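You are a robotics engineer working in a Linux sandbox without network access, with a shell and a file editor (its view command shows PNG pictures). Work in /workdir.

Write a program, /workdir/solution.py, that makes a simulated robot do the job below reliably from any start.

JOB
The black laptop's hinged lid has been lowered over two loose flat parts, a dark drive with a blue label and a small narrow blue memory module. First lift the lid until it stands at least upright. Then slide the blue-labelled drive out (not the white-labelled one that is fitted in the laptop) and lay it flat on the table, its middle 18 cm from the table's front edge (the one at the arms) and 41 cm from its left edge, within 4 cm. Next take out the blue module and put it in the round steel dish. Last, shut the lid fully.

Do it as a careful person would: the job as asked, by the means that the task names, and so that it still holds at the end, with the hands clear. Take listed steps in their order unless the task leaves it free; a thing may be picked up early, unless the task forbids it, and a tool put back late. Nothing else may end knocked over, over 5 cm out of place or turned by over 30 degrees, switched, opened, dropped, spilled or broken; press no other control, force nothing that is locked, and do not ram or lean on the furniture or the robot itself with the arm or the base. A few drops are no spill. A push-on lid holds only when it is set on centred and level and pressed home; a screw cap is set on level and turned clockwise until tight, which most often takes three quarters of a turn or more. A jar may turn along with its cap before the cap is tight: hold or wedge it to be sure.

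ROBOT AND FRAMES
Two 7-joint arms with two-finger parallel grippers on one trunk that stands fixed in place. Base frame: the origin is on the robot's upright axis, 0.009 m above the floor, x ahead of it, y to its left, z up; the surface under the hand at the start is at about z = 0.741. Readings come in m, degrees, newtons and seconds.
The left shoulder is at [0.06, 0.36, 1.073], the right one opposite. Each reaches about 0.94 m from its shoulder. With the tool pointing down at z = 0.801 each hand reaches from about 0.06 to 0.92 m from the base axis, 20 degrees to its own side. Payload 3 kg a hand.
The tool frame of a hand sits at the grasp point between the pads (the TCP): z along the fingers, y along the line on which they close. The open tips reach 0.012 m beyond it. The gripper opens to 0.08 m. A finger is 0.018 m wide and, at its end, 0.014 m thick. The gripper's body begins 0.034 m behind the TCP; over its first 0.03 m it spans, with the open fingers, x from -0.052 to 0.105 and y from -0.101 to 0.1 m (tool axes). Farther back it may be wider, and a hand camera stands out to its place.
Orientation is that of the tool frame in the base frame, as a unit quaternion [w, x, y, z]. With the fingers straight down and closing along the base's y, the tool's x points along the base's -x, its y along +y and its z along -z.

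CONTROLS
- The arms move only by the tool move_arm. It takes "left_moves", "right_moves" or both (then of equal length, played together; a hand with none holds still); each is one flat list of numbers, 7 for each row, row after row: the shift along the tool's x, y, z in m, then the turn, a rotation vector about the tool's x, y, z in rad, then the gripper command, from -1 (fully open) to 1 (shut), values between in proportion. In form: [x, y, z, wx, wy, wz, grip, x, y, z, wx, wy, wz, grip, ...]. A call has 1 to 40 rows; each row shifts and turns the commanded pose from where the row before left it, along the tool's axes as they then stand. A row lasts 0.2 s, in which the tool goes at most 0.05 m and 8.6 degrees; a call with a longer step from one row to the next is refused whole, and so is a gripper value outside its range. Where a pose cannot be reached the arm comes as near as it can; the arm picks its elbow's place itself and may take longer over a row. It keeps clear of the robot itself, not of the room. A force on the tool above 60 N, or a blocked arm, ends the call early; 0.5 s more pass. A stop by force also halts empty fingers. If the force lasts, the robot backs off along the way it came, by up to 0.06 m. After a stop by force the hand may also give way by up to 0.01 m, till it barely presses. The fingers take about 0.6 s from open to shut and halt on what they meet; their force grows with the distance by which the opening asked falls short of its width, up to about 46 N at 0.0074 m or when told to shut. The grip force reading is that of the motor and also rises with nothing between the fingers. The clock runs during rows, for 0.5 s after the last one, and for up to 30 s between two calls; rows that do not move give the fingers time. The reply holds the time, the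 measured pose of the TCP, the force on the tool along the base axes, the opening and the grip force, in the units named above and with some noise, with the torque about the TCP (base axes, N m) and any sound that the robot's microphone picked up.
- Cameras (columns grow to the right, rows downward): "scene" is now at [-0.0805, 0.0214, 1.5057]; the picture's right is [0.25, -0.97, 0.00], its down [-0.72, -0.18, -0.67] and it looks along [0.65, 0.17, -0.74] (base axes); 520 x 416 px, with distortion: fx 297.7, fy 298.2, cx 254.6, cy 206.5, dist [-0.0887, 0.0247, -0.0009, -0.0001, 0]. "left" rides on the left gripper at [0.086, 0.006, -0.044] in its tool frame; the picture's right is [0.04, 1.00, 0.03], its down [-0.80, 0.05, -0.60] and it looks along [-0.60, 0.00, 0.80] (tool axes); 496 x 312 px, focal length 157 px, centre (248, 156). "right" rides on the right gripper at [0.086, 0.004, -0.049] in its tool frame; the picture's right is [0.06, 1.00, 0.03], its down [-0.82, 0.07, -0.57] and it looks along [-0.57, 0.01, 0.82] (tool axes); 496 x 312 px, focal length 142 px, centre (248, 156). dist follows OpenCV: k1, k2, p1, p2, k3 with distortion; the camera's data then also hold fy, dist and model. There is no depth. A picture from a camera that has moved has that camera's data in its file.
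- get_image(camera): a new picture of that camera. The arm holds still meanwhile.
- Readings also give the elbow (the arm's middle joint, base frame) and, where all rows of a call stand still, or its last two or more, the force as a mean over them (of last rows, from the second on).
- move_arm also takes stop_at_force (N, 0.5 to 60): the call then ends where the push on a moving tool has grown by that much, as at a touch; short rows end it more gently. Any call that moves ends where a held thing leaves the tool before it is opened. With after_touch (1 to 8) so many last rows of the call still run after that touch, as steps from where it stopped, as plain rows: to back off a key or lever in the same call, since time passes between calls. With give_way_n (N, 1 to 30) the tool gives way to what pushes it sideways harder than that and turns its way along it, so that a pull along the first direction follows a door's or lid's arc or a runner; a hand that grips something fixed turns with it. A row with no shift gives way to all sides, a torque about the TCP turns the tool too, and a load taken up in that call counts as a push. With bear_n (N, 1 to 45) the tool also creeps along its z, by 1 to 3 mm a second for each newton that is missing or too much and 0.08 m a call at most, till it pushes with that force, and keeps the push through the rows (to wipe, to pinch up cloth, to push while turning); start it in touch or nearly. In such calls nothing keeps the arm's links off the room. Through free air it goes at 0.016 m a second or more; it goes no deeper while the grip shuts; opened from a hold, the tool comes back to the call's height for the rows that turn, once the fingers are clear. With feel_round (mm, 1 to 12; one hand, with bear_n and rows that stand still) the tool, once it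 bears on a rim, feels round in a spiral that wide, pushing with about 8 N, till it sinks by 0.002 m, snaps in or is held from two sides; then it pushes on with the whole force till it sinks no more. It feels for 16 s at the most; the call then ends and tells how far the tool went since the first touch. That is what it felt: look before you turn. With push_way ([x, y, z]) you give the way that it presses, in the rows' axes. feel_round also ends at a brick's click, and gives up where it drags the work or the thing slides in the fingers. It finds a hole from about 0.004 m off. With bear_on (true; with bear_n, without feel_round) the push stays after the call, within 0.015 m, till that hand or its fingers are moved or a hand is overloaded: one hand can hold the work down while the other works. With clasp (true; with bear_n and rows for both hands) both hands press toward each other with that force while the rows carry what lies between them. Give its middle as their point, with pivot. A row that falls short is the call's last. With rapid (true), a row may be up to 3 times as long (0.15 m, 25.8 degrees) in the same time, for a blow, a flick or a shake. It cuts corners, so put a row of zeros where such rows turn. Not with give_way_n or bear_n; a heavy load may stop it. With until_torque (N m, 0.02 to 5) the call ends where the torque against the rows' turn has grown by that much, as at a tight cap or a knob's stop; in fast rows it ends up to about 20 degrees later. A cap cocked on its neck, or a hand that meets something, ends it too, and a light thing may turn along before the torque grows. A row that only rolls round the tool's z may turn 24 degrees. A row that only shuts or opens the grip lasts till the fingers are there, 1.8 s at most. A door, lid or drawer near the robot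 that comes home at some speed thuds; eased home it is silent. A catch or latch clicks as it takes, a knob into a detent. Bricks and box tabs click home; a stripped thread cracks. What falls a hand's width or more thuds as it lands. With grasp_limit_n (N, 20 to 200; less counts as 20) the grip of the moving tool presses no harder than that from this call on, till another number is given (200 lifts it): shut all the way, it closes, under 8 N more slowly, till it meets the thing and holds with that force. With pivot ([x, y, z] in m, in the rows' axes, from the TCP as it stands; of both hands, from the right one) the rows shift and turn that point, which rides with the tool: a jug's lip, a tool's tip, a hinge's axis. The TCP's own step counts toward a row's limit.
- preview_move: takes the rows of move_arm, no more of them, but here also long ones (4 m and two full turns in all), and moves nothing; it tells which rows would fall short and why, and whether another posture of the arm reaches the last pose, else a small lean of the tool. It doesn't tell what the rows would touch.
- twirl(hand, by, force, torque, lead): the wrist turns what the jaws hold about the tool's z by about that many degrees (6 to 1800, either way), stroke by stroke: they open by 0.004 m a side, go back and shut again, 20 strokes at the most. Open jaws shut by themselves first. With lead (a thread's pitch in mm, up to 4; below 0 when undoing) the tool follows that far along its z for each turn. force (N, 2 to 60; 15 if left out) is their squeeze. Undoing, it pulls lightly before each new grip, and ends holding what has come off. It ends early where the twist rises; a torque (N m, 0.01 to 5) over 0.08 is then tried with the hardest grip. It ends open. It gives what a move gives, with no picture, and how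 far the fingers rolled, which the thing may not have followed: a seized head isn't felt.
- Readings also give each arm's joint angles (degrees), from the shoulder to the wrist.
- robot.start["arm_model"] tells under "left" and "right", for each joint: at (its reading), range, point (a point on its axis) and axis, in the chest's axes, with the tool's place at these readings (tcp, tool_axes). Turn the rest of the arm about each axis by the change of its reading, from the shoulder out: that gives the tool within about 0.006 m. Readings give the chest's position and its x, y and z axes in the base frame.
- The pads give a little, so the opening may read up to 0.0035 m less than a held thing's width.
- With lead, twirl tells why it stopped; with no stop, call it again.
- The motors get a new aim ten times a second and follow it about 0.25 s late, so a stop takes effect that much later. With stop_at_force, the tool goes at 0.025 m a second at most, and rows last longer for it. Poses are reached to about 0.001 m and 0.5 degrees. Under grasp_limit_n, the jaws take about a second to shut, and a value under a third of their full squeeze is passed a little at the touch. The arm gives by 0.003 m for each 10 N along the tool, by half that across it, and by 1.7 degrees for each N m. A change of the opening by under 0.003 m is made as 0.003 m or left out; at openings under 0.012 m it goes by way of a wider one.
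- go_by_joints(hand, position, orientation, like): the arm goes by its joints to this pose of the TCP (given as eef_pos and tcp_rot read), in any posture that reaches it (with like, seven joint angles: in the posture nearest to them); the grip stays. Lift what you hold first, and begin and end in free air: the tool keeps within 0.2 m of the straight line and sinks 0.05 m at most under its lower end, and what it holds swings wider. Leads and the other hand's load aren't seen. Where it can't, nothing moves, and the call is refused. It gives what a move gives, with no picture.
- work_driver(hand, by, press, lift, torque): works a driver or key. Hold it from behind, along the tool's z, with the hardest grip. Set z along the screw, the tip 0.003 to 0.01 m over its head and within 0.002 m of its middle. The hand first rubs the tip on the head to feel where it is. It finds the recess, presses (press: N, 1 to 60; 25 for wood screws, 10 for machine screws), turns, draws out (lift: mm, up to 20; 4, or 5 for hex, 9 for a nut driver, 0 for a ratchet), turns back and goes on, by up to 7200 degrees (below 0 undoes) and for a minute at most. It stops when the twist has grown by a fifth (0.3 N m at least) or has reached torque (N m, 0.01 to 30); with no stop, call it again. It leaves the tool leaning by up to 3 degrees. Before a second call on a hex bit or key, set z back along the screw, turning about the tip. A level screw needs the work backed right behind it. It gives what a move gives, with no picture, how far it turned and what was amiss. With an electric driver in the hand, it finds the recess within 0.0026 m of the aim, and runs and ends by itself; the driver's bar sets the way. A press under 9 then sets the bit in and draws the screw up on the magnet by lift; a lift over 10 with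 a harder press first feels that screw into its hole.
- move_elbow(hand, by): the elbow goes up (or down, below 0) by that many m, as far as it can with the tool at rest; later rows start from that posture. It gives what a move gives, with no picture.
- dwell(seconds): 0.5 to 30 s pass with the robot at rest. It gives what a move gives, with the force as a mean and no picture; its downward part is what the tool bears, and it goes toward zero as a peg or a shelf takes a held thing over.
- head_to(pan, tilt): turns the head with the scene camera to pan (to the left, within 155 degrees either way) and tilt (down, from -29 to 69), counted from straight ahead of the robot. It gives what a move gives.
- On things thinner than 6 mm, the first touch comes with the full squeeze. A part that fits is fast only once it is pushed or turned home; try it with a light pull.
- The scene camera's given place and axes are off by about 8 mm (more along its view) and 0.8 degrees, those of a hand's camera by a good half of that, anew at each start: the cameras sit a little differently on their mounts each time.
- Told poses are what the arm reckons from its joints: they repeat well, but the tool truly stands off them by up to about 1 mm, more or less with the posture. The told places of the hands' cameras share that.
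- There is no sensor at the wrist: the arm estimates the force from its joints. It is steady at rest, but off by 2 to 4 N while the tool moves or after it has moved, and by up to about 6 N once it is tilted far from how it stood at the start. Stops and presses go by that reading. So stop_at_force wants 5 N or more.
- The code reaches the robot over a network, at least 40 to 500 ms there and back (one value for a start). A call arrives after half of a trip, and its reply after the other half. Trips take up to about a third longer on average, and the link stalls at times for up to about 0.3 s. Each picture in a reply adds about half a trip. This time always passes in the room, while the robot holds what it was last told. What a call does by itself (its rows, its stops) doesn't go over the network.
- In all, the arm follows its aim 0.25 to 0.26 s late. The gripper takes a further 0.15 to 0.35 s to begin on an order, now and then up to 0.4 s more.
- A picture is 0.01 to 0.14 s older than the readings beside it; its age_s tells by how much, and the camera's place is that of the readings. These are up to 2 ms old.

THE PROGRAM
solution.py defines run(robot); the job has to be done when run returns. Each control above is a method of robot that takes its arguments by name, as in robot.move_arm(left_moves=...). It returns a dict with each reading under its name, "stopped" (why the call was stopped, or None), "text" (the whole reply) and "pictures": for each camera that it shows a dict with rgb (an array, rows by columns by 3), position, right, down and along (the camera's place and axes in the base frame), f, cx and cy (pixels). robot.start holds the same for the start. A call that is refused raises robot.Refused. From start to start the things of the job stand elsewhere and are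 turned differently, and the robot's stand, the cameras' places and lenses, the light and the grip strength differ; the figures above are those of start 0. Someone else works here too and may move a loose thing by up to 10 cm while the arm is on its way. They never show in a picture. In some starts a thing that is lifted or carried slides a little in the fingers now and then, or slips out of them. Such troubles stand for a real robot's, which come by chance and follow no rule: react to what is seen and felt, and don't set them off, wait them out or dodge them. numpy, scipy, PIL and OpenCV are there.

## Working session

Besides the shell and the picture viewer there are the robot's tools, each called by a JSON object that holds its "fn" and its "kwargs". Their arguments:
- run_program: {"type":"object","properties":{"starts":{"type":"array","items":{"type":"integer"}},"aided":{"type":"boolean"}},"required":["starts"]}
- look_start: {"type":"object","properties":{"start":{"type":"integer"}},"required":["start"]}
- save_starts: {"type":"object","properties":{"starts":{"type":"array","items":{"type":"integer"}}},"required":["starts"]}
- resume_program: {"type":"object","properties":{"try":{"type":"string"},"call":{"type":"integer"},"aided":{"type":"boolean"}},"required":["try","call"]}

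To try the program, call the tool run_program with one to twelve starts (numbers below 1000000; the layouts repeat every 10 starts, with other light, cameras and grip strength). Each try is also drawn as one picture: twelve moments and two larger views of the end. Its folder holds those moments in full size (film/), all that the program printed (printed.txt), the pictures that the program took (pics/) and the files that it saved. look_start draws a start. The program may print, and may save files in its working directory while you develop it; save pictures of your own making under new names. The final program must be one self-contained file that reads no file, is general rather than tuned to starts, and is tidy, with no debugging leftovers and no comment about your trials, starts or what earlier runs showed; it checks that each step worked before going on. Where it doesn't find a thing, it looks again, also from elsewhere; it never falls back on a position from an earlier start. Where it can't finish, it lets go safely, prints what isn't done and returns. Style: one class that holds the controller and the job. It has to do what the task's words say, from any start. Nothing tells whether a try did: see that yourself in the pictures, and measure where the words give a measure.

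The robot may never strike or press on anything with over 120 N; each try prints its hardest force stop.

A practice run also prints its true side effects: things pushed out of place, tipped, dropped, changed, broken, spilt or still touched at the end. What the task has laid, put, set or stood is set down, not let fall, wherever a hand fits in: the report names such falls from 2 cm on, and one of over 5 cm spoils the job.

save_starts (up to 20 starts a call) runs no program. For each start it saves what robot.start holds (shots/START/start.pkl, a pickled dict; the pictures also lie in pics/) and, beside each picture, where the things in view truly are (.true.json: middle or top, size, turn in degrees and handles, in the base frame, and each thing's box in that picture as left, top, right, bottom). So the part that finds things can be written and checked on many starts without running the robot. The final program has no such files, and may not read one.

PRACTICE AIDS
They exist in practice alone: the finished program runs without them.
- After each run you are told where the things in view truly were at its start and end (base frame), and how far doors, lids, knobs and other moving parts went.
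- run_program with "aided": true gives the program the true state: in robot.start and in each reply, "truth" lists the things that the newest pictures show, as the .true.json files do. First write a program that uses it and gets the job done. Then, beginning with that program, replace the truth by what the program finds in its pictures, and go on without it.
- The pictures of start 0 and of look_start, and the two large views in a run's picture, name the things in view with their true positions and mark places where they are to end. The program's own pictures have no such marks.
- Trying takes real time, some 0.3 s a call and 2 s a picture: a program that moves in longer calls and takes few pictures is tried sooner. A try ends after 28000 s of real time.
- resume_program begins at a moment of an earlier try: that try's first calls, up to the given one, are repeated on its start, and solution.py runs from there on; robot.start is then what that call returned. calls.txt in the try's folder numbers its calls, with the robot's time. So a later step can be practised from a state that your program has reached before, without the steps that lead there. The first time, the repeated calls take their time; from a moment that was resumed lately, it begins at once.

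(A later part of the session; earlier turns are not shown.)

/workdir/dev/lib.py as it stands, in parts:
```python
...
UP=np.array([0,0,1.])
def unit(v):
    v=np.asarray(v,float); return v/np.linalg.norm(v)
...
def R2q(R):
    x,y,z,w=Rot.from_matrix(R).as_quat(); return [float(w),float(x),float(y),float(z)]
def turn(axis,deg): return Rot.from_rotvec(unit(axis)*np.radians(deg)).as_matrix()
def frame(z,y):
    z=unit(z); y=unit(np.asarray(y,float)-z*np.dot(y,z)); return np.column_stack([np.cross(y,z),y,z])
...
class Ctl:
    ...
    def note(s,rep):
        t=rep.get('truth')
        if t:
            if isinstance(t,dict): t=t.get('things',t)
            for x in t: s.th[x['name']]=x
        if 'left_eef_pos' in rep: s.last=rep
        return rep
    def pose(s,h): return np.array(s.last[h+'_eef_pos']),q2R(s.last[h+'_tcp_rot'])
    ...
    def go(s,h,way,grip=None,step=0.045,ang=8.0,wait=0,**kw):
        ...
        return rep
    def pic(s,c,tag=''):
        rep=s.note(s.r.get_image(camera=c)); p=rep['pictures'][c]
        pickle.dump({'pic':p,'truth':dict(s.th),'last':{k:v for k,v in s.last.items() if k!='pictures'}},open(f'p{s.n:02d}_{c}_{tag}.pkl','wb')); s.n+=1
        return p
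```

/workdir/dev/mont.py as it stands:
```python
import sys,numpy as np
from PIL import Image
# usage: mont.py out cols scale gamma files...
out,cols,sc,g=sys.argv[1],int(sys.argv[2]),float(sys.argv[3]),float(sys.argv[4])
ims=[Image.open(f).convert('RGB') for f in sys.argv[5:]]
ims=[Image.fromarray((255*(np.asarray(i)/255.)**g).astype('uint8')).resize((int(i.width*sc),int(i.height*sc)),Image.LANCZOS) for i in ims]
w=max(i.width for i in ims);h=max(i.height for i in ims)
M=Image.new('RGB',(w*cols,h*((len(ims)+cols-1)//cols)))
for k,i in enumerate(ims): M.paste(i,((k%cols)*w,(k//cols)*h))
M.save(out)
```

View /workdir/dev/m.png

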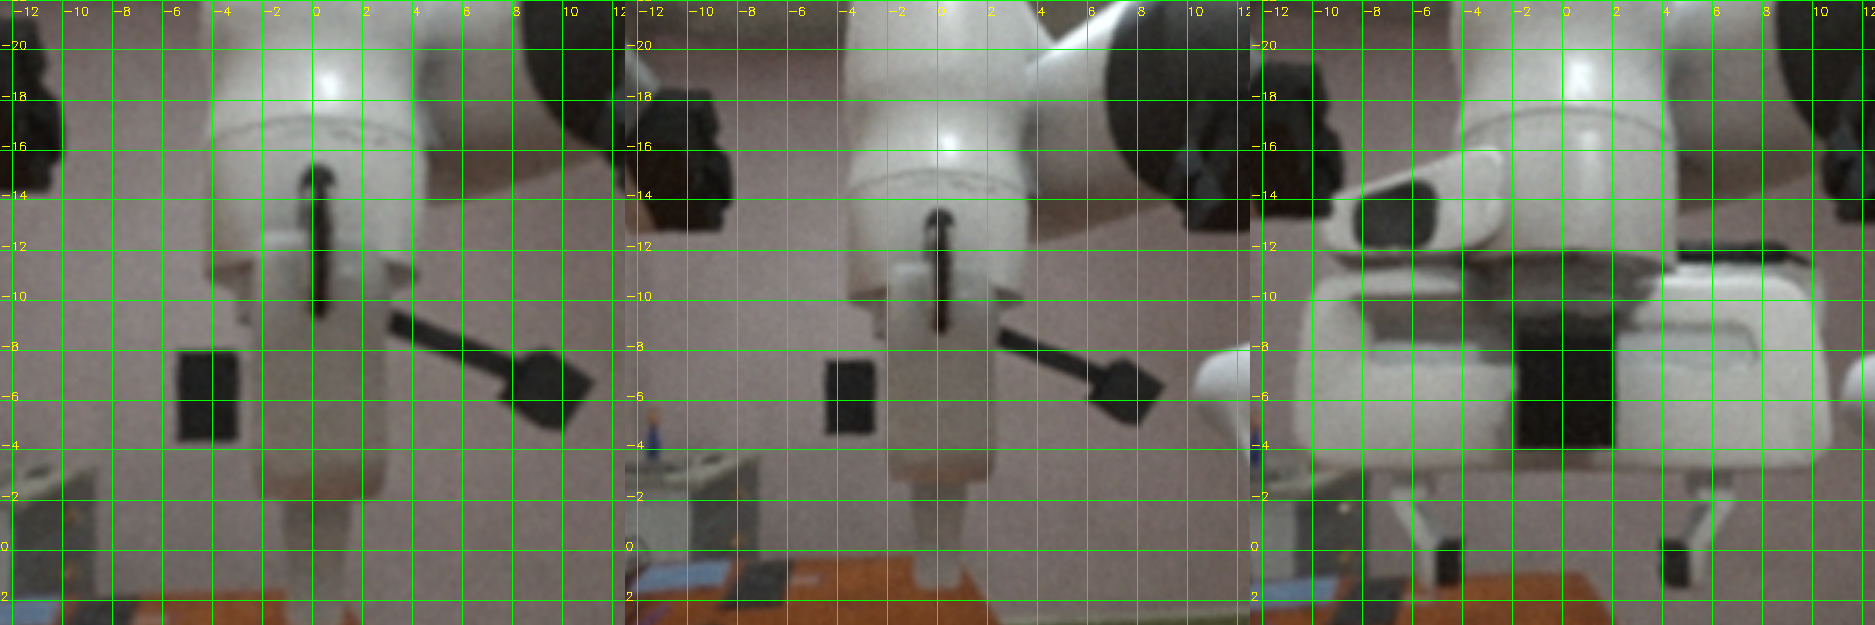

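```bash
cd /workdir/dev && cat > hold.py <<'E'
from lib import *
import itertools
np.set_printoptions(precision=3,suppress=True,linewidth=150)
def hand(w):
    tip=np.array([[x,y,z] for x in(-.009,.009) for y in (w,w+.014) for z in (.012,)])
    other=np.array([[x,-y,z] for x in(-.009,.009) for y in (w,w+.014) for z in (.012,-.01)]+[[x,s*(w+.026),-.03] for x in(-.0105,.0105) for s in (1,-1)])
    body=np.array([[sx*x,y,z] for sx in(1,-1) for x,z in((.02,-.034),(.022,-.06),(.026,-.1)) for y in np.linspace(-.101,.101,21)])
    box=np.array([[-.052,y,z] for y in(-.017,.017) for z in(-.045,-.08)])
    cam=np.array([[x,y,z] for x,z in((.095,-.043),(.107,-.062),(.072,-.055)) for y in(-.018,.018)])
    wr=np.array([[.046*np.cos(a),.046*np.sin(a),z] for a in np.linspace(0,6.28,12) for z in(-.11,-.16)]+[[-.07,-.055,-.115],[-.055,-.07,-.115]])
    return tip,other,np.r_[body,cam,wr,box]
def clear(P):
    X,Y,Z=P.T
    r=np.hypot(X,Z-.017); below=-((Z-.017)*np.cos(.262)+X*np.sin(.262))-.002
    return np.maximum(np.hypot(np.maximum(r-.2,0),np.maximum(np.abs(Y)-.151,0))-1e-6+np.minimum(np.maximum(r-.2,np.abs(Y)-.151),0),below).min()
if __name__=='__main__':
  res=[]
  for w in(0,.04):
   tip,other,body=hand(w)
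   for lat in(-.13,):
    for t in range(20,70,5):
      for yaw in range(-90,120,15):
        for roll in range(-180,180,15):
            R=turn(UP,yaw)@turn([0,1,0],-t)@frame(-UP,[0,1,0])@turn(UP,roll)
            T=tip@R.T; c=T[np.argsort(T[:,2])[:1]].mean(0)
            p=np.array([-.196,lat,.014])-c
            B=body@R.T+p; O=other@R.T+p
            cl=min(clear(B),clear(O)); h=B[:,2].min(); B=np.r_[B,O]; side=B[(np.abs(B[:,1])>.16)&(B[:,0]>-.23)][:,2].min(initial=1)-.019
            res.append((min(cl,h,side+.005),w,lat,t,yaw,roll,cl,h,side))
  res=np.array(res)
  for w in(0,.04):
   for nat in(0,1):
    for yaw in range(-60,120,15):
        r=res[(res[:,1]==w)&((np.abs(res[:,5])<=90)==nat)&(res[:,4]==yaw)]; r=r[np.argsort(-r[:,0])[:2]]
        print(r[0],r[1,[0,3,5]])
    print()
E
python3 hold.py
```

```text
[ -0.013   0.     -0.13   65.    -60.    165.     -0.013  -0.004   0.981] [  -0.016   25.    -105.   ]
[ -0.004   0.     -0.13   65.    -45.    165.     -0.002  -0.004   0.981] [ -0.004  60.    165.   ]
[  0.003   0.     -0.13   60.    -30.    165.      0.004   0.003   0.981] [ -0.003  55.    165.   ]
[  0.005   0.     -0.13   55.    -15.    165.      0.005   0.009   0.055] [   0.004   60.    -180.   ]
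[   0.012    0.      -0.13    55.       0.    -165.       0.013    0.012    0.028] [   0.011   55.    -180.   ]
[   0.011    0.      -0.13    55.      15.    -180.       0.014    0.011    0.012] [  0.009  55.    165.   ]
[   0.011    0.      -0.13    55.      30.    -180.       0.012    0.011    0.012] [  0.009  55.    165.   ]
[   0.007    0.      -0.13    55.      45.    -180.       0.007    0.011    0.012] [   0.005   60.    -180.   ]
[  0.002   0.     -0.13   55.     60.    165.      0.002   0.009  -0.003] [   0.002   50.    -180.   ]
[  -0.001    0.      -0.13    50.      75.    -180.      -0.001    0.018   -0.001] [  -0.003   55.    -180.   ]
[  -0.002    0.      -0.13    50.      90.    -165.      -0.002    0.018   -0.001] [  -0.002   55.    -165.   ]
[  -0.004    0.      -0.13    55.     105.    -165.      -0.004    0.012   -0.007] [  -0.006   50.    -165.   ]

[ -0.017   0.     -0.13   55.    -60.    -30.     -0.013  -0.017   0.981] [ -0.018  40.    -90.   ]
[ -0.009   0.     -0.13   50.    -45.    -30.     -0.006  -0.009   0.069] [ -0.01  45.   -30.  ]
[ -0.003   0.     -0.13   45.    -30.    -30.     -0.003  -0.001   0.065] [ -0.005  45.    -45.   ]
[ -0.001   0.     -0.13   40.    -15.    -15.     -0.001   0.002   0.033] [ -0.001  45.    -30.   ]
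[ 0.001  0.    -0.13  40.     0.     0.     0.002  0.001  0.026] [ -0.  40. -15.]
[ 0.001  0.    -0.13  40.    15.     0.     0.003  0.001  0.012] [-0. 40. 15.]
[ 0.001  0.    -0.13  40.    30.     0.     0.001  0.001  0.012] [-0. 40. 15.]
[-0.002  0.    -0.13  40.    45.    15.    -0.002 -0.     0.007] [ -0.005  45.    -30.   ]
[-0.006  0.    -0.13  40.    60.    30.    -0.006  0.002 -0.008] [-0.009 45.    15.   ]
[-0.007  0.    -0.13  40.    75.    30.    -0.007  0.002 -0.008] [-0.01 45.   30.  ]
[ -0.016   0.     -0.13   35.     90.    -90.     -0.016   0.002  -0.017] [-0.017 40.     0.   ]
[ -0.017   0.     -0.13   40.    105.     15.     -0.017  -0.     -0.019] [-0.018 30.    15.   ]

[  -0.026    0.04    -0.13    65.     -60.    -105.      -0.026   -0.01     0.082] [  -0.027   25.    -105.   ]
[  -0.012    0.04    -0.13    65.     -45.    -105.      -0.012   -0.01     0.981] [  -0.018   60.    -105.   ]
[  -0.011    0.04    -0.13    65.     -30.    -180.      -0.011   -0.001    0.981] [ -0.013  65.    165.   ]
[   0.001    0.04    -0.13    60.     -15.    -180.       0.001    0.005    0.981] [  -0.001   65.    -180.   ]
[   0.011    0.04    -0.13    55.       0.    -180.       0.014    0.011    0.045] [  0.006  50.    165.   ]
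[   0.016    0.04    -0.13    55.      15.    -165.       0.016    0.021    0.034] [   0.015   60.    -165.   ]
[   0.011    0.04    -0.13    55.      30.    -180.       0.012    0.011    0.012] [   0.01   50.   -165.  ]
[   0.008    0.04    -0.13    55.      45.    -165.       0.009    0.021    0.003] [   0.007   55.    -180.   ]
[   0.006    0.04    -0.13    55.      60.    -180.       0.006    0.011    0.012] [   0.006   55.    -165.   ]
[   0.005    0.04    -0.13    60.      75.    -180.       0.005    0.005    0.008] [   0.004   55.    -165.   ]
[   0.004    0.04    -0.13    60.      90.    -180.       0.004    0.005    0.008] [   0.003   60.    -165.   ]
[   0.001    0.04    -0.13    60.     105.    -165.       0.001    0.015   -0.004] [  -0.001   55.    -150.   ]

[  0.002   0.04   -0.13   55.    -60.    -45.      0.002   0.007   0.06 ] [  0.001  60.    -45.   ]
[  0.007   0.04   -0.13   55.    -45.    -45.      0.008   0.007   0.049] [  0.004  50.    -30.   ]
[  0.007   0.04   -0.13   55.    -30.    -45.      0.012   0.007   0.049] [  0.007  45.    -30.   ]
[  0.01    0.04   -0.13   50.    -15.    -45.      0.01    0.012   0.042] [  0.007  55.    -45.   ]
[  0.007   0.04   -0.13   55.      0.    -45.      0.011   0.007   0.035] [  0.006  50.    -30.   ]
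[  0.006   0.04   -0.13   55.     15.    -45.      0.006   0.007   0.018] [  0.005  50.    -30.   ]
[  0.      0.04   -0.13   55.     30.    -45.      0.      0.007  -0.002] [ 0. 40.  0.]
[-0.007  0.04  -0.13  35.    45.     0.    -0.007  0.01  -0.009] [ -0.008  50.    -30.   ]
[-0.013  0.04  -0.13  40.    60.     0.    -0.011  0.001 -0.018] [ -0.013  45.    -15.   ]
[ -0.007   0.04   -0.13   50.     75.    -90.     -0.007   0.008  -0.011] [ -0.018  60.    -90.   ]
[ -0.017   0.04   -0.13   55.     90.    -75.     -0.017   0.001  -0.018] [ -0.017  50.    -75.   ]
[ -0.024   0.04   -0.13   60.    105.    -75.     -0.024  -0.005  -0.024] [ -0.024  65.    -75.   ]
```

```bash
cd /workdir/dev && cat > hold2.py <<'E'
from hold import *
tip,other,body=hand(.04)
res=[]
for t in range(20,42,3):
  for yaw in range(-20,25,5):
    for roll in range(-40,5,5):
        R=turn(UP,yaw)@turn([0,1,0],-t)@frame(-UP,[0,1,0])@turn(UP,roll)
        T=tip@R.T; c=T.mean(0)
        p=np.array([-.198,-.132,.014+.007*abs(R[2,1])])-c
        B=body@R.T+p; O=other@R.T+p
        cl=min(clear(B[:-4]),clear(O)); bx=clear(B[-4:]); h=B[:,2].min(); side=O[:,2].min()
        slope=np.degrees(np.arctan2(-R[2,0],-R[0,0]))
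        res.append((min(cl,bx,h-.005,side-.015),t,yaw,roll,cl,bx,h,side,slope))
res=np.array(res)
for t in range(20,42,3):
    r=res[res[:,1]==t]; print(r[np.argsort(-r[:,0])[:3]])
E
python3 hold2.py
```

```text
[[  0.002  20.    -20.    -15.      0.002   0.008   0.037   0.019  19.336]
 [  0.002  20.    -20.    -10.      0.002   0.012   0.036   0.017  19.929]
 [  0.002  20.    -15.    -10.      0.002   0.009   0.036   0.017  19.737]]
[[  0.003  23.    -20.    -15.      0.003   0.006   0.032   0.02   22.217]
 [  0.003  23.    -15.    -15.      0.003   0.004   0.032   0.02   22.178]
 [  0.002  23.    -20.    -10.      0.003   0.01    0.031   0.017  22.893]]
[[  0.004  26.    -20.    -15.      0.004   0.005   0.027   0.021  25.09 ]
 [  0.003  26.    -15.    -15.      0.005   0.003   0.027   0.021  25.06 ]
 [  0.002  26.     -5.    -10.      0.005   0.004   0.025   0.017  25.703]]
[[  0.003  29.    -20.    -15.      0.006   0.003   0.022   0.022  27.955]
 [  0.003  29.    -20.    -10.      0.005   0.008   0.02    0.018  28.791]
 [  0.003  29.    -15.    -10.      0.006   0.006   0.02    0.018  28.566]]
[[  0.003  32.    -20.    -10.      0.006   0.007   0.014   0.018  31.724]
 [  0.003  32.    -15.    -10.      0.007   0.005   0.014   0.018  31.499]
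 [  0.003  32.    -10.    -10.      0.009   0.004   0.014   0.018  31.47 ]]
[[  0.005  35.    -20.    -15.      0.009   0.005   0.012   0.023  33.658]
 [  0.003  35.    -20.    -10.      0.007   0.009   0.009   0.018  34.645]
 [  0.003  35.    -15.    -10.      0.009   0.007   0.009   0.018  34.426]]
[[  0.005  38.    -20.    -25.      0.013   0.005   0.014   0.033  34.376]
 [  0.005  38.    -20.    -20.      0.012   0.007   0.01    0.029  35.442]
 [  0.005  38.    -15.    -20.      0.014   0.006   0.01    0.029  35.745]]
[[  0.007  41.    -20.    -30.      0.015   0.007   0.013   0.036  35.889]
 [  0.007  41.    -15.    -30.      0.015   0.007   0.013   0.036  36.755]
 [  0.007  41.    -10.    -30.      0.013   0.007   0.013   0.036  37.875]]
```

```bash
cd /workdir && python3 - <<'E'
import re
s=open('dev/lib.py').read()
s=s.replace("""    def pic(s,c,tag=''):""","""    def joints(s,h,p,R,like):
        rep=s.note(s.r.go_by_joints(hand=h,position=[float(v) for v in p],orientation=R2q(R),like=[float(v) for v in like]))
        print(f"t{rep['time']} {h} joints",s.pose(h)[0]-p,rep[h+'_joint angles'],rep['stopped'])
        return rep
    def pic(s,c,tag=''):""")
open('dev/lib.py','w').write(s)
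E
cat > dev/e3.py <<'E'
def run(robot):
    np.set_printoptions(precision=4,suppress=True,linewidth=200)
    c=Ctl(robot)
    lid=c.th['laptop screen lid']; ax=unit(lid['axis']); H=np.array(lid['pivot']); back=np.cross(ax,UP)
    n='left' if np.linalg.norm(H+0.1*ax-[.06,.36,1.07])<np.linalg.norm(H-0.1*ax-[.06,-.36,1.07]) else 'right'
    f='right' if n=='left' else 'left'
    S={'left':1,'right':-1}
    def P(h,a,t,r=0.18,f=-1,w=0.04,lat=0.115):
        z=back*np.sin(np.radians(t))-UP*np.cos(np.radians(t)); u=np.cross(z,ax)
        return H+S[h]*lat*ax+r*(-back*np.cos(np.radians(a))+UP*np.sin(np.radians(a)))-0.012*z-f*w*u, frame(z,u*S[h])
    def show(cam):
        c.pic(cam); print('   ',c.th['laptop screen lid'],c.th.get('opened laptop'))
    Rd=frame(-UP,ax)
    home={h:c.pose(h) for h in S}; q0={h:robot.start[h+'_joint angles'] for h in S}
    t=np.radians(54); Rh=frame(back*np.sin(t)-UP*np.cos(t),-ax)
    rim=H-0.194*back+S[n]*0.11*ax-0.003*UP
    ph=rim-Rh@[-0.009,0,0.012]
    c.joints(n,ph-0.08*back+0.15*UP,Rh,[25,35,0,115,-125,45,-28])
    c.go(n,[(ph-0.05*back+0.02*UP,Rh)])
    c.pic(n,'prehold')
    c.go(n,[(ph+0.01*UP,Rh)],step=0.02)
    c.go(n,[(ph-0.012*UP,Rh)],step=0.002,stop_at_force=6)
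    c.pic(n,'hold')
    p,R=c.pose(n)
    rep=c.go(n,[],wait=5,bear_n=15,push_way=[float(v) for v in R.T@-UP],bear_on=True); print(rep['text'])
    c.go(f,[(H-0.27*back+0.2*UP+S[f]*0.2*ax,P(f,0,0)[1])])
    way=[P(f,25,30,0.26,lat=0.15),P(f,11,45,0.23)]
    c.go(f,way); show(f)
    c.go(f,[P(f,11,45)],step=0.02); show(f)
    for a in (15,18,22,30,40,50,65):
        c.go(f,[P(f,a,45)],step=0.01,wait=3); print('    hold',c.last[n+'_ft_force'],c.last[n+'_eef_pos'])
        if a in(22,65): show(n)
    p,R=c.pose(f)
    c.go(f,[(p+0.05*UP-0.03*back,R),(H-0.27*back+0.2*UP+S[f]*0.25*ax,Rd)])
    c.go(n,[(ph+0.015*UP,Rh),(ph-0.08*back+0.2*UP,Rh)],step=0.02)
    c.joints(n,H-0.25*back+0.25*UP+S[n]*0.2*ax,P(n,0,20)[1],[15,25,0,110,-20,35,-45])
    rim=H-0.197*back+S[f]*0.11*ax-0.003*UP
    c.go(f,[(rim+0.05*UP,Rd)],grip=1.); show(f)
    c.go(f,[(rim+0.02*UP,Rd)])
    c.go(f,[(rim,Rd)],step=0.002,stop_at_force=6)
    c.go(f,[],wait=5,bear_n=20,bear_on=True)
    c.go(n,[P(n,55,40,0.23,w=.02),P(n,58,45,w=.02)],grip=0.); show(n)
    for a in (65,70,80,90,100,105):
        c.go(n,[P(n,a,45,w=.02)],step=0.01,wait=3); print('    hold',c.last[f+'_ft_force'],c.last[f+'_eef_pos'])
    show(f)
    p,R=c.pose(n)
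    c.go(n,[(p+0.05*UP-0.04*back,R),home[n]],grip=0.)
    c.go(f,[(rim+0.05*UP,Rd)])
    c.go(f,[(H-0.15*back+0.15*UP,Rd)],grip=-1.); show(f)
    c.go(f,[(H-0.15*back+0.15*UP,turn(ax,20)@Rd)]); show(f)
    c.go(f,[(H-0.13*back+0.06*UP-0.07*ax,Rd)]); show(f)
    c.go(f,[(H-0.13*back+0.06*UP+0.07*ax,Rd)]); show(f)
    c.go(f,[(H-0.2*back+0.2*UP,Rd),home[f]]); show('scene')
    pickle.dump(c.th,open('truth.pkl','wb'))
E
sed -i 's/    ph=rim-Rh@\[-0.009,0,0.012\]/&\n    c.go(n,[],grip=1.,wait=1)/' dev/e3.py
cat dev/lib.py dev/e3.py > solution.py
```

```text
(no output)
```

{"fn": "run_program", "kwargs": {"starts": [0], "aided": true}}

```text
start 0: the program ran to its end; ended at 73 s after 51 calls; force stops 0; side effects: none; picture: runs/005_start0/film.png
truly, at the start (base frame, m): laptop screen lid middle [0.736, 0.162, 0.787], turned to 15.0 degrees (shut 0.0, open 130.0); solid state drive middle [0.745, 0.078, 0.755], turned 166.0 degrees; table front strip top [0.43, -0.286, 0.741], turned -83.0 degrees; steel screw dish middle [0.31, 0.231, 0.752], turned -64.0 degrees; clear purple screwdriver middle [0.658, 0.37, 0.746], turned 61.0 degrees; tweezer leaf middle [0.63, -0.122, 0.746], turned to -0.0 degrees (shut 0.0, open 3.0); green socket board middle [0.694, 0.295, 0.75], turned -58.0 degrees; steel tweezers middle [0.633, -0.117, 0.742], turned 52.0 degrees; yellow-capped precision screwdriver middle [0.709, -0.161, 0.746], turned 30.0 degrees; slim pink screwdriver middle [0.732, -0.105, 0.745], turned -164.0 degrees; left laptop speaker middle [0.633, 0.168, 0.748], turned -58.0 degrees
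truly, at the end (base frame, m): laptop screen lid middle [0.842, 0.225, 0.852], turned to 103.6 degrees (shut 0.0, open 130.0); solid state drive middle [0.748, 0.079, 0.755], turned 166.0 degrees; table front strip top [0.43, -0.286, 0.741], turned -83.0 degrees; blue memory module middle [0.706, 0.223, 0.749], turned -162.0 degrees; steel screw dish middle [0.31, 0.231, 0.752], turned -64.0 degrees; clear purple screwdriver middle [0.658, 0.37, 0.746], turned 61.0 degrees; tweezer leaf middle [0.63, -0.122, 0.746], turned to -0.0 degrees (shut 0.0, open 3.0); green socket board middle [0.699, 0.296, 0.75], turned -59.0 degrees; steel tweezers middle [0.633, -0.117, 0.742], turned 52.0 degrees; yellow-capped precision screwdriver middle [0.709, -0.161, 0.746], turned 30.0 degrees; slim pink screwdriver middle [0.732, -0.105, 0.745], turned -164.0 degrees; left laptop speaker middle [0.637, 0.17, 0.748], turned -59.0 degrees
truly, parts that move: laptop screen lid turns from 0 (shut) to 130 (open) degrees: 15 at the start, 14.5 to 103.6 on the way, 103.6 at the end; tweezer leaf turns from 0 (shut) to 3 (open) degrees: -0 at the start, -0 to -0 on the way, -0 at the end; keyboard ribbon fold turns from 0 (shut) to 80 (open) degrees: -1.6 at the start, -1.6 to -1.6 on the way, -1.6 at the end
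.842, 0.225, 0.852], 'handles': [[0.861, 0.237, 0.945]], 'moves': 'turns', 'axis': [-0.52, 0.85, 0.0], 'pivot': [0.819, 0.211, 0.758], 'now': 103.6, 'shut_open': [0.0, 130.0]} {'name': 'opened laptop', 'centre': [0.736, 0.161, 0.748], 'size': [0.302, 0.204, 0.014], 'yaw': -59.0, 'tilt': 0, 'foot_top_z': [0.741, 0.755]}
t66.8 right p [0.6877 0.1324 0.9086] err (array([-0. ,  0.8,  0.6]), np.float64(17.86)) F [-0.3, -0.3, 1.1] w 0.0799 0.1 q [39.7, 70.2, -5.3, 29.6, 5.3, 82.4, 5.0] stop None []
    {'name': 'laptop screen lid', 'centre': [0.842, 0.225, 0.852], 'handles': [[0.861, 0.237, 0.945]], 'moves': 'turns', 'axis': [-0.52, 0.85, 0.0], 'pivot': [0.819, 0.211, 0.758], 'now': 103.6, 'shut_open': [0.0, 130.0]} {'name': 'opened laptop', 'centre': [0.736, 0.161, 0.748], 'size': [0.302, 0.204, 0.014], 'yaw': -59.0, 'tilt': 0, 'foot_top_z': [0.741, 0.755]}
t68.1 right p [0.722  0.0966 0.8477] err (array([-19.7,  13.8,  29.7]), np.float64(0.83)) F [0.3, -0.2, -1.3] w 0.0799 0.0 q [35.9, 78.1, -5.2, 24.4, 5.2, 78.4, 1.8] stop None []
    {'name': 'laptop screen lid', 'centre': [0.842, 0.225, 0.852], 'handles': [[0.861, 0.237, 0.945]], 'moves': 'turns', 'axis': [-0.52, 0.85, 0.0], 'pivot': [0.819, 0.211, 0.758], 'now': 103.6, 'shut_open': [0.0, 130.0]} {'name': 'opened laptop', 'centre': [0.736, 0.161, 0.748], 'size': [0.302, 0.204, 0.014], 'yaw': -59.0, 'tilt': 0, 'foot_top_z': [0.741, 0.755]}
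t69.7 right p [0.7112 0.1137 0.8426] err (array([ 43.5, -87.9,  24.6]), np.float64(0.43)) F [0.6, -1.1, 0.5] w 0.0799 0.0 q [37.5, 78.2, -5.7, 24.9, 5.6, 77.4, 3.1] stop None []
    {'name': 'laptop screen lid', 'centre': [0.842, 0.225, 0.852], 'handles': [[0.861, 0.237, 0.945]], 'moves': 'turns', 'axis': [-0.52, 0.85, 0.0], 'pivot': [0.819, 0.211, 0.758], 'now': 103.6, 'shut_open': [0.0, 130.0]} {'name': 'opened laptop', 'centre': [0.736, 0.161, 0.748], 'size': [0.302, 0.204, 0.014], 'yaw': -59.0, 'tilt': 0, 'foot_top_z': [0.741, 0.755]}
t73.3 right p [ 0.5677 -0.1426  1.1457] err (array([0.2, 0.3, 0.8]), np.float64(0.28)) F [0.3, 0.0, 0.3] w 0.0799 0.1 q [31.3, -1.8, -8.0, 109.6, -0.2, 71.9, 23.6] stop None []
    {'name': 'laptop screen lid', 'centre': [0.842, 0.225, 0.852], 'handles': [[0.861, 0.237, 0.945]], 'moves': 'turns', 'axis': [-0.52, 0.85, 0.0], 'pivot': [0.819, 0.211, 0.758], 'now': 103.6, 'shut_open': [0.0, 130.0]} {'name': 'opened laptop', 'centre': [0.736, 0.161, 0.748], 'size': [0.302, 0.204, 0.014], 'yaw': -59.0, 'tilt': 0, 'foot_top_z': [0.741, 0.755]}
```

```bash
cd /workdir && grep -v -E "^(left|right|chest|head)" runs/005_start0/printed.txt | sed -e "s/'moves': 'turns', //; s/'shut_open.*'centre'//; s/np.float64//; s/array//; s/'name': 'laptop screen lid', //" | cut -c1-230; P=runs/005_start0/pics; ls $P/*.png; python3 dev/mont.py dev/m.png 3 1.3 0.6 $(ls $P/*.png | tail -n +4 | head -12)
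```

```text
t1.6 left p [0.5313 0.4318 1.0968] err None F [0.0, -0.1, 0.1] w 0.0 33.1 q [-7.9, -13.2, -0.7, 129.5, -0.2, 63.8, -8.5] stop None []
t4.4 left joints [-0.0007 -0.0002 -0.0005] [12.2, 7.0, 22.8, 141.7, -88.6, 50.2, -40.6] None
t5.6 left p [0.5469 0.1733 0.7899] err (([0.9, 0.4, 0.6]), (0.38)) F [-0.2, -0.8, 1.6] w 0.0 33.7 q [10.7, 30.2, 20.6, 132.9, -106.3, 56.5, -25.5] stop None []
t6.9 left p [0.5881 0.1993 0.7792] err (([-0.3, -0.1, -0.1]), (0.36)) F [-1.1, 0.3, 0.7] w 0.0 32.8 q [8.1, 33.5, 17.5, 127.8, -110.0, 52.9, -27.7] stop None []
t9.3 left p [0.5891 0.2    0.7674] err (([ 0.7,  0.6, 10.1]), (0.36)) F [-0.3, -0.6, 0.1] w 0.0 33.9 q [8.5, 35.4, 17.1, 126.8, -111.0, 53.3, -26.7] stop stopped in row 9 (left hand): the force on the tool changed by as much as wa
t11.0 left p [0.5894 0.2    0.767 ] err None F [-1.0, 1.7, 13.8] w 0.0 33.0 q [8.7, 35.6, 16.9, 126.9, -111.9, 53.8, -26.0] stop None []
time: 11.0
t14.8 right p [ 0.6914 -0.1017  0.9578] err (([-0.3, -0.1, -0.2]), (0.48)) F [-2.3, -0.4, 0.7] w 0.0799 0.1 q [9.9, 30.8, 14.8, 93.1, -9.0, 57.6, -94.7] stop None []
t16.7 right p [0.7029 0.005  0.8398] err (([1.8, 0.6, 1.1]), (0.6)) F [0.6, -1.9, -0.7] w 0.0799 0.1 q [28.7, 46.8, -2.1, 106.5, -13.6, -19.1, -78.9] stop None []
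    {'centre': [0.736, 0.161, 0.786], 'handles': [[0.657, 0.113, 0.81]], 'axis': [-0.53, 0.85, 0.0], 'pivot': [0.815, 0.211, 0.758], 'now': 14.6, : [0.732, 0.159, 0.748], 'size': [0.302, 0.204, 0.014], 'yaw': -58.0, 'tilt': 0, 'fo
t18.0 right p [0.7427 0.0306 0.8287] err (([-0. ,  0.2, -0.4]), (0.39)) F [0.2, -2.3, 0.6] w 0.0799 0.2 q [27.3, 53.8, 0.1, 93.5, -14.7, -12.4, -79.3] stop None []
    {'centre': [0.736, 0.161, 0.786], 'handles': [[0.657, 0.113, 0.81]], 'axis': [-0.53, 0.85, 0.0], 'pivot': [0.815, 0.211, 0.758], 'now': 14.5, : [0.732, 0.159, 0.748], 'size': [0.302, 0.204, 0.014], 'yaw': -58.0, 'tilt': 0, 'fo
t19.7 right p [0.7451 0.0313 0.8395] err (([-0. , -0.6, -1.9]), (0.55)) F [-2.5, -4.4, -4.8] w 0.0799 0.0 q [26.7, 52.9, 0.7, 93.7, -15.0, -12.4, -79.2] stop None []
    hold [-1.3, 2.1, 14.2] [0.5898, 0.1996, 0.7669]
t21.3 right p [0.7484 0.0334 0.8506] err (([1. , 0.1, 0.2]), (0.14)) F [2.0, -1.5, -5.7] w 0.0799 0.1 q [26.5, 51.8, 1.1, 93.3, -15.1, -10.3, -79.0] stop None []
    hold [-1.8, 2.2, 14.4] [0.5899, 0.1996, 0.7668]
t22.9 right p [0.7515 0.0354 0.8617] err (([ 0.5, -0.2, -0.5]), (0.09)) F [2.4, -3.9, -7.0] w 0.0799 0.2 q [26.1, 50.9, 1.7, 93.0, -15.4, -9.1, -79.1] stop None []
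    hold [-1.7, 2.0, 14.3] [0.5898, 0.1995, 0.7668]
    {'centre': [0.74, 0.164, 0.801], 'handles': [[0.666, 0.118, 0.839]], 'axis': [-0.52, 0.85, 0.0], 'pivot': [0.815, 0.21, 0.758], 'now': 23.9, : [0.732, 0.159, 0.748], 'size': [0.302, 0.204, 0.014], 'yaw': -58.0, 'tilt': 0, 'foo
t24.8 right p [0.7601 0.0419 0.8843] err (([-0.3,  0.5, -0.5]), (0.16)) F [2.1, -2.7, -7.8] w 0.0799 0.0 q [25.1, 49.7, 3.1, 91.2, -15.8, -5.9, -79.4] stop None []
    hold [-2.2, 2.4, 14.8] [0.5897, 0.1997, 0.7669]
t26.8 right p [0.7755 0.0513 0.9104] err (([-0.1,  0.4, -0.1]), (0.1)) F [1.3, -1.3, -8.3] w 0.0799 0.4 q [23.5, 49.6, 5.7, 86.8, -16.0, -1.1, -80.3] stop None []
    hold [-2.2, 2.1, 14.6] [0.5897, 0.1996, 0.7669]
t28.8 right p [0.7947 0.063  0.9325] err (([ 0.2,  0.3, -0.2]), (0.31)) F [-0.4, -3.1, -7.2] w 0.0799 0.1 q [23.7, 51.1, 6.8, 80.3, -12.2, 4.4, -84.3] stop None []
    hold [-1.4, 2.1, 13.9] [0.5899, 0.1996, 0.7668]
t31.0 right p [0.8272 0.0835 0.9588] err (([-0.9, -0.1,  0.9]), (0.07)) F [-0.6, -2.6, -5.4] w 0.0799 0.3 q [24.0, 57.0, 8.4, 65.5, -11.8, 13.1, -85.9] stop None []
    hold [0.3, 2.5, 15.8] [0.5903, 0.1996, 0.7663]
    {'centre': [0.782, 0.191, 0.848], 'handles': [[0.748, 0.169, 0.934]], 'axis': [-0.53, 0.85, 0.0], 'pivot': [0.815, 0.211, 0.758], 'now': 64.7, : [0.733, 0.159, 0.748], 'size': [0.302, 0.204, 0.014], 'yaw': -58.0, 'tilt': 0, 'f
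t34.7 right p [ 0.7178 -0.1441  0.9598] err (([-0.4, -0.1,  1.8]), (0.23)) F [0.4, -0.5, 0.8] w 0.0799 0.2 q [28.1, 32.1, -12.1, 90.1, 7.4, 58.8, -18.0] stop None []
t37.8 left p [0.5206 0.1575 0.9643] err (([ 0.1,  0.5, -5. ]), (0.72)) F [-0.5, 0.2, 0.6] w 0.0 33.1 q [10.3, 0.0, 24.3, 142.5, -81.2, 48.4, -48.8] stop None []
t39.8 left joints [-0.0001  0.0004  0.0003] [19.1, -16.5, -2.1, 150.4, -26.9, 35.8, -20.1] None
t41.6 right p [0.7057 0.0137 0.805 ] err (([-0.3,  0.3,  0. ]), (0.21)) F [-0.7, -0.8, 0.2] w 0.0 34.9 q [35.3, 55.3, -7.3, 73.5, 7.6, 51.7, -5.8] stop None []
    {'centre': [0.782, 0.19, 0.848], 'handles': [[0.748, 0.169, 0.934]], 'axis': [-0.53, 0.85, 0.0], 'pivot': [0.815, 0.211, 0.758], 'now': 64.7, : [0.733, 0.159, 0.748], 'size': [0.302, 0.204, 0.014], 'yaw': -58.0, 'tilt': 0, 'fo
t42.5 right p [0.7069 0.0133 0.776 ] err (([ 0.9, -0.1,  1. ]), (0.37)) F [0.5, -0.2, 1.1] w 0.0 34.8 q [34.9, 58.7, -7.0, 71.7, 7.8, 50.1, -5.4] stop None []
t44.7 right p [0.7062 0.0129 0.7673] err (([ 0.2, -0.5, 12.3]), (0.24)) F [0.3, -1.1, 0.2] w 0.0 35.2 q [34.8, 59.7, -6.8, 71.3, 7.6, 49.6, -5.8] stop stopped in row 8 (right hand): the force on the tool changed by as much as was 
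t46.2 right p [0.7063 0.0129 0.7672] err None F [-9.5, -7.0, 20.0] w 0.0 34.6 q [34.7, 59.8, -6.7, 71.1, 7.6, 49.5, -5.8] stop None []
t48.0 left p [0.6783 0.2609 0.9334] err (([ 0.3, -0.2,  0.1]), (0.19)) F [-0.1, -0.5, 0.1] w 0.0401 0.0 q [14.0, 17.9, -2.9, 122.3, -82.7, 28.6, 25.9] stop None []
    {'centre': [0.782, 0.191, 0.848], 'handles': [[0.748, 0.169, 0.934]], 'axis': [-0.53, 0.85, 0.0], 'pivot': [0.815, 0.211, 0.758], 'now': 64.7, : [0.733, 0.16, 0.748], 'size': [0.302, 0.204, 0.014], 'yaw': -58.0, 'tilt': 0, 'fo
t50.0 left p [0.6939 0.2715 0.9432] err (([-0.5,  0.2, -0.6]), (0.07)) F [-0.4, -0.5, -1.2] w 0.0403 1.2 q [12.8, 18.6, -3.2, 120.1, -80.6, 27.7, 22.3] stop None []
    hold [-8.2, -6.2, 19.5] [0.7067, 0.0131, 0.7672]
t51.5 left p [0.7065 0.2777 0.9479] err (([-0.2, -1.3, -1.9]), (0.28)) F [-0.5, -3.4, -4.8] w 0.0406 2.7 q [11.8, 19.5, -3.2, 118.1, -78.6, 27.1, 19.3] stop None []
    hold [-4.2, -3.5, 18.7] [0.7075, 0.0142, 0.767]
t53.5 left p [0.7322 0.2944 0.9581] err (([-0.2, -0.6,  0.2]), (0.38)) F [-1.3, -5.2, -4.9] w 0.0408 2.9 q [9.8, 21.6, -3.4, 114.0, -75.4, 25.9, 14.0] stop None []
    hold [-5.0, -3.6, 20.2] [0.7076, 0.0143, 0.767]
t55.5 left p [0.7588 0.3123 0.9632] err (([-0.2,  0.7,  2.6]), (0.16)) F [-1.3, -1.8, -0.2] w 0.0403 1.6 q [8.0, 24.5, -3.6, 109.3, -73.0, 25.1, 10.2] stop None []
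    hold [-4.2, -3.1, 19.7] [0.7077, 0.0144, 0.767]
t57.5 left p [0.7855 0.3289 0.9582] err (([0. , 0.8, 0.3]), (0.16)) F [-3.8, -1.6, 1.0] w 0.0403 1.5 q [6.2, 28.7, -3.6, 104.0, -70.7, 24.2, 6.7] stop None []
    hold [-4.0, -2.8, 19.4] [0.7079, 0.0145, 0.767]
t59.1 left p [0.7983 0.3363 0.9544] err (([-0.2,  0.1, -0.1]), (0.09)) F [-3.6, -2.2, 1.7] w 0.0403 0.6 q [5.2, 30.9, -3.4, 101.3, -69.5, 23.7, 4.8] stop None []
    hold [-3.4, -2.8, 19.3] [0.7079, 0.0145, 0.767]
    {'centre': [0.841, 0.225, 0.852], 'handles': [[0.86, 0.236, 0.945]], 'axis': [-0.52, 0.85, 0.0], 'pivot': [0.819, 0.211, 0.758], 'now': 103.6, : [0.736, 0.161, 0.748], 'size': [0.302, 0.204, 0.014], 'yaw': -59.0, 'tilt': 0, 'f
t63.1 left p [0.532  0.4311 1.0963] err (([ 0.5, -0.5, -0.5]), (0.16)) F [0.5, 0.7, -0.3] w 0.0401 0.1 q [-4.6, -13.0, -3.7, 129.3, -1.1, 63.8, -7.7] stop None []
t64.0 right p [0.7036 0.0122 0.7925] err (([ -2.4,  -1.2, -12.5]), (0.35)) F [-0.7, -0.8, 1.5] w 0.0 34.6 q [34.9, 56.2, -6.7, 73.6, 7.4, 50.8, -5.2] stop None []
t65.7 right p [0.6873 0.1321 0.9081] err (([-0.4,  0.5,  0.1]), (0.23)) F [-0.1, -0.7, 0.3] w 0.0799 0.0 q [40.8, 62.4, -5.8, 44.4, 5.2, 73.4, 4.6] stop None []
    {'centre': [0.842, 0.225, 0.852], 'handles': [[0.861, 0.237, 0.945]], 'axis': [-0.52, 0.85, 0.0], 'pivot': [0.819, 0.211, 0.758], 'now': 103.6, : [0.736, 0.161, 0.748], 'size': [0.302, 0.204, 0.014], 'yaw': -59.0, 'tilt': 0, '
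t66.8 right p [0.6877 0.1324 0.9086] err (([-0. ,  0.8,  0.6]), (17.86)) F [-0.3, -0.3, 1.1] w 0.0799 0.1 q [39.7, 70.2, -5.3, 29.6, 5.3, 82.4, 5.0] stop None []
    {'centre': [0.842, 0.225, 0.852], 'handles': [[0.861, 0.237, 0.945]], 'axis': [-0.52, 0.85, 0.0], 'pivot': [0.819, 0.211, 0.758], 'now': 103.6, : [0.736, 0.161, 0.748], 'size': [0.302, 0.204, 0.014], 'yaw': -59.0, 'tilt': 0, '
t68.1 right p [0.722  0.0966 0.8477] err (([-19.7,  13.8,  29.7]), (0.83)) F [0.3, -0.2, -1.3] w 0.0799 0.0 q [35.9, 78.1, -5.2, 24.4, 5.2, 78.4, 1.8] stop None []
    {'centre': [0.842, 0.225, 0.852], 'handles': [[0.861, 0.237, 0.945]], 'axis': [-0.52, 0.85, 0.0], 'pivot': [0.819, 0.211, 0.758], 'now': 103.6, : [0.736, 0.161, 0.748], 'size': [0.302, 0.204, 0.014], 'yaw': -59.0, 'tilt': 0, '
t69.7 right p [0.7112 0.1137 0.8426] err (([ 43.5, -87.9,  24.6]), (0.43)) F [0.6, -1.1, 0.5] w 0.0799 0.0 q [37.5, 78.2, -5.7, 24.9, 5.6, 77.4, 3.1] stop None []
    {'centre': [0.842, 0.225, 0.852], 'handles': [[0.861, 0.237, 0.945]], 'axis': [-0.52, 0.85, 0.0], 'pivot': [0.819, 0.211, 0.758], 'now': 103.6, : [0.736, 0.161, 0.748], 'size': [0.302, 0.204, 0.014], 'yaw': -59.0, 'tilt': 0, '
t73.3 right p [ 0.5677 -0.1426  1.1457] err (([0.2, 0.3, 0.8]), (0.28)) F [0.3, 0.0, 0.3] w 0.0799 0.1 q [31.3, -1.8, -8.0, 109.6, -0.2, 71.9, 23.6] stop None []
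    {'centre': [0.842, 0.225, 0.852], 'handles': [[0.861, 0.237, 0.945]], 'axis': [-0.52, 0.85, 0.0], 'pivot': [0.819, 0.211, 0.758], 'now': 103.6, : [0.736, 0.161, 0.748], 'size': [0.302, 0.204, 0.014], 'yaw': -59.0, 'tilt': 0, '
runs/005_start0/pics/000_left.png
runs/005_start0/pics/000_right.png
runs/005_start0/pics/000_scene.png
runs/005_start0/pics/005_left.png
runs/005_start0/pics/008_left.png
runs/005_start0/pics/014_right.png
runs/005_start0/pics/016_right.png
runs/005_start0/pics/021_left.png
runs/005_start0/pics/027_left.png
runs/005_start0/pics/034_right.png
runs/005_start0/pics/040_left.png
runs/005_start0/pics/049_right.png
runs/005_start0/pics/054_right.png
runs/005_start0/pics/056_right.png
runs/005_start0/pics/059_right.png
runs/005_start0/pics/061_right.png
runs/005_start0/pics/064_scene.png
```

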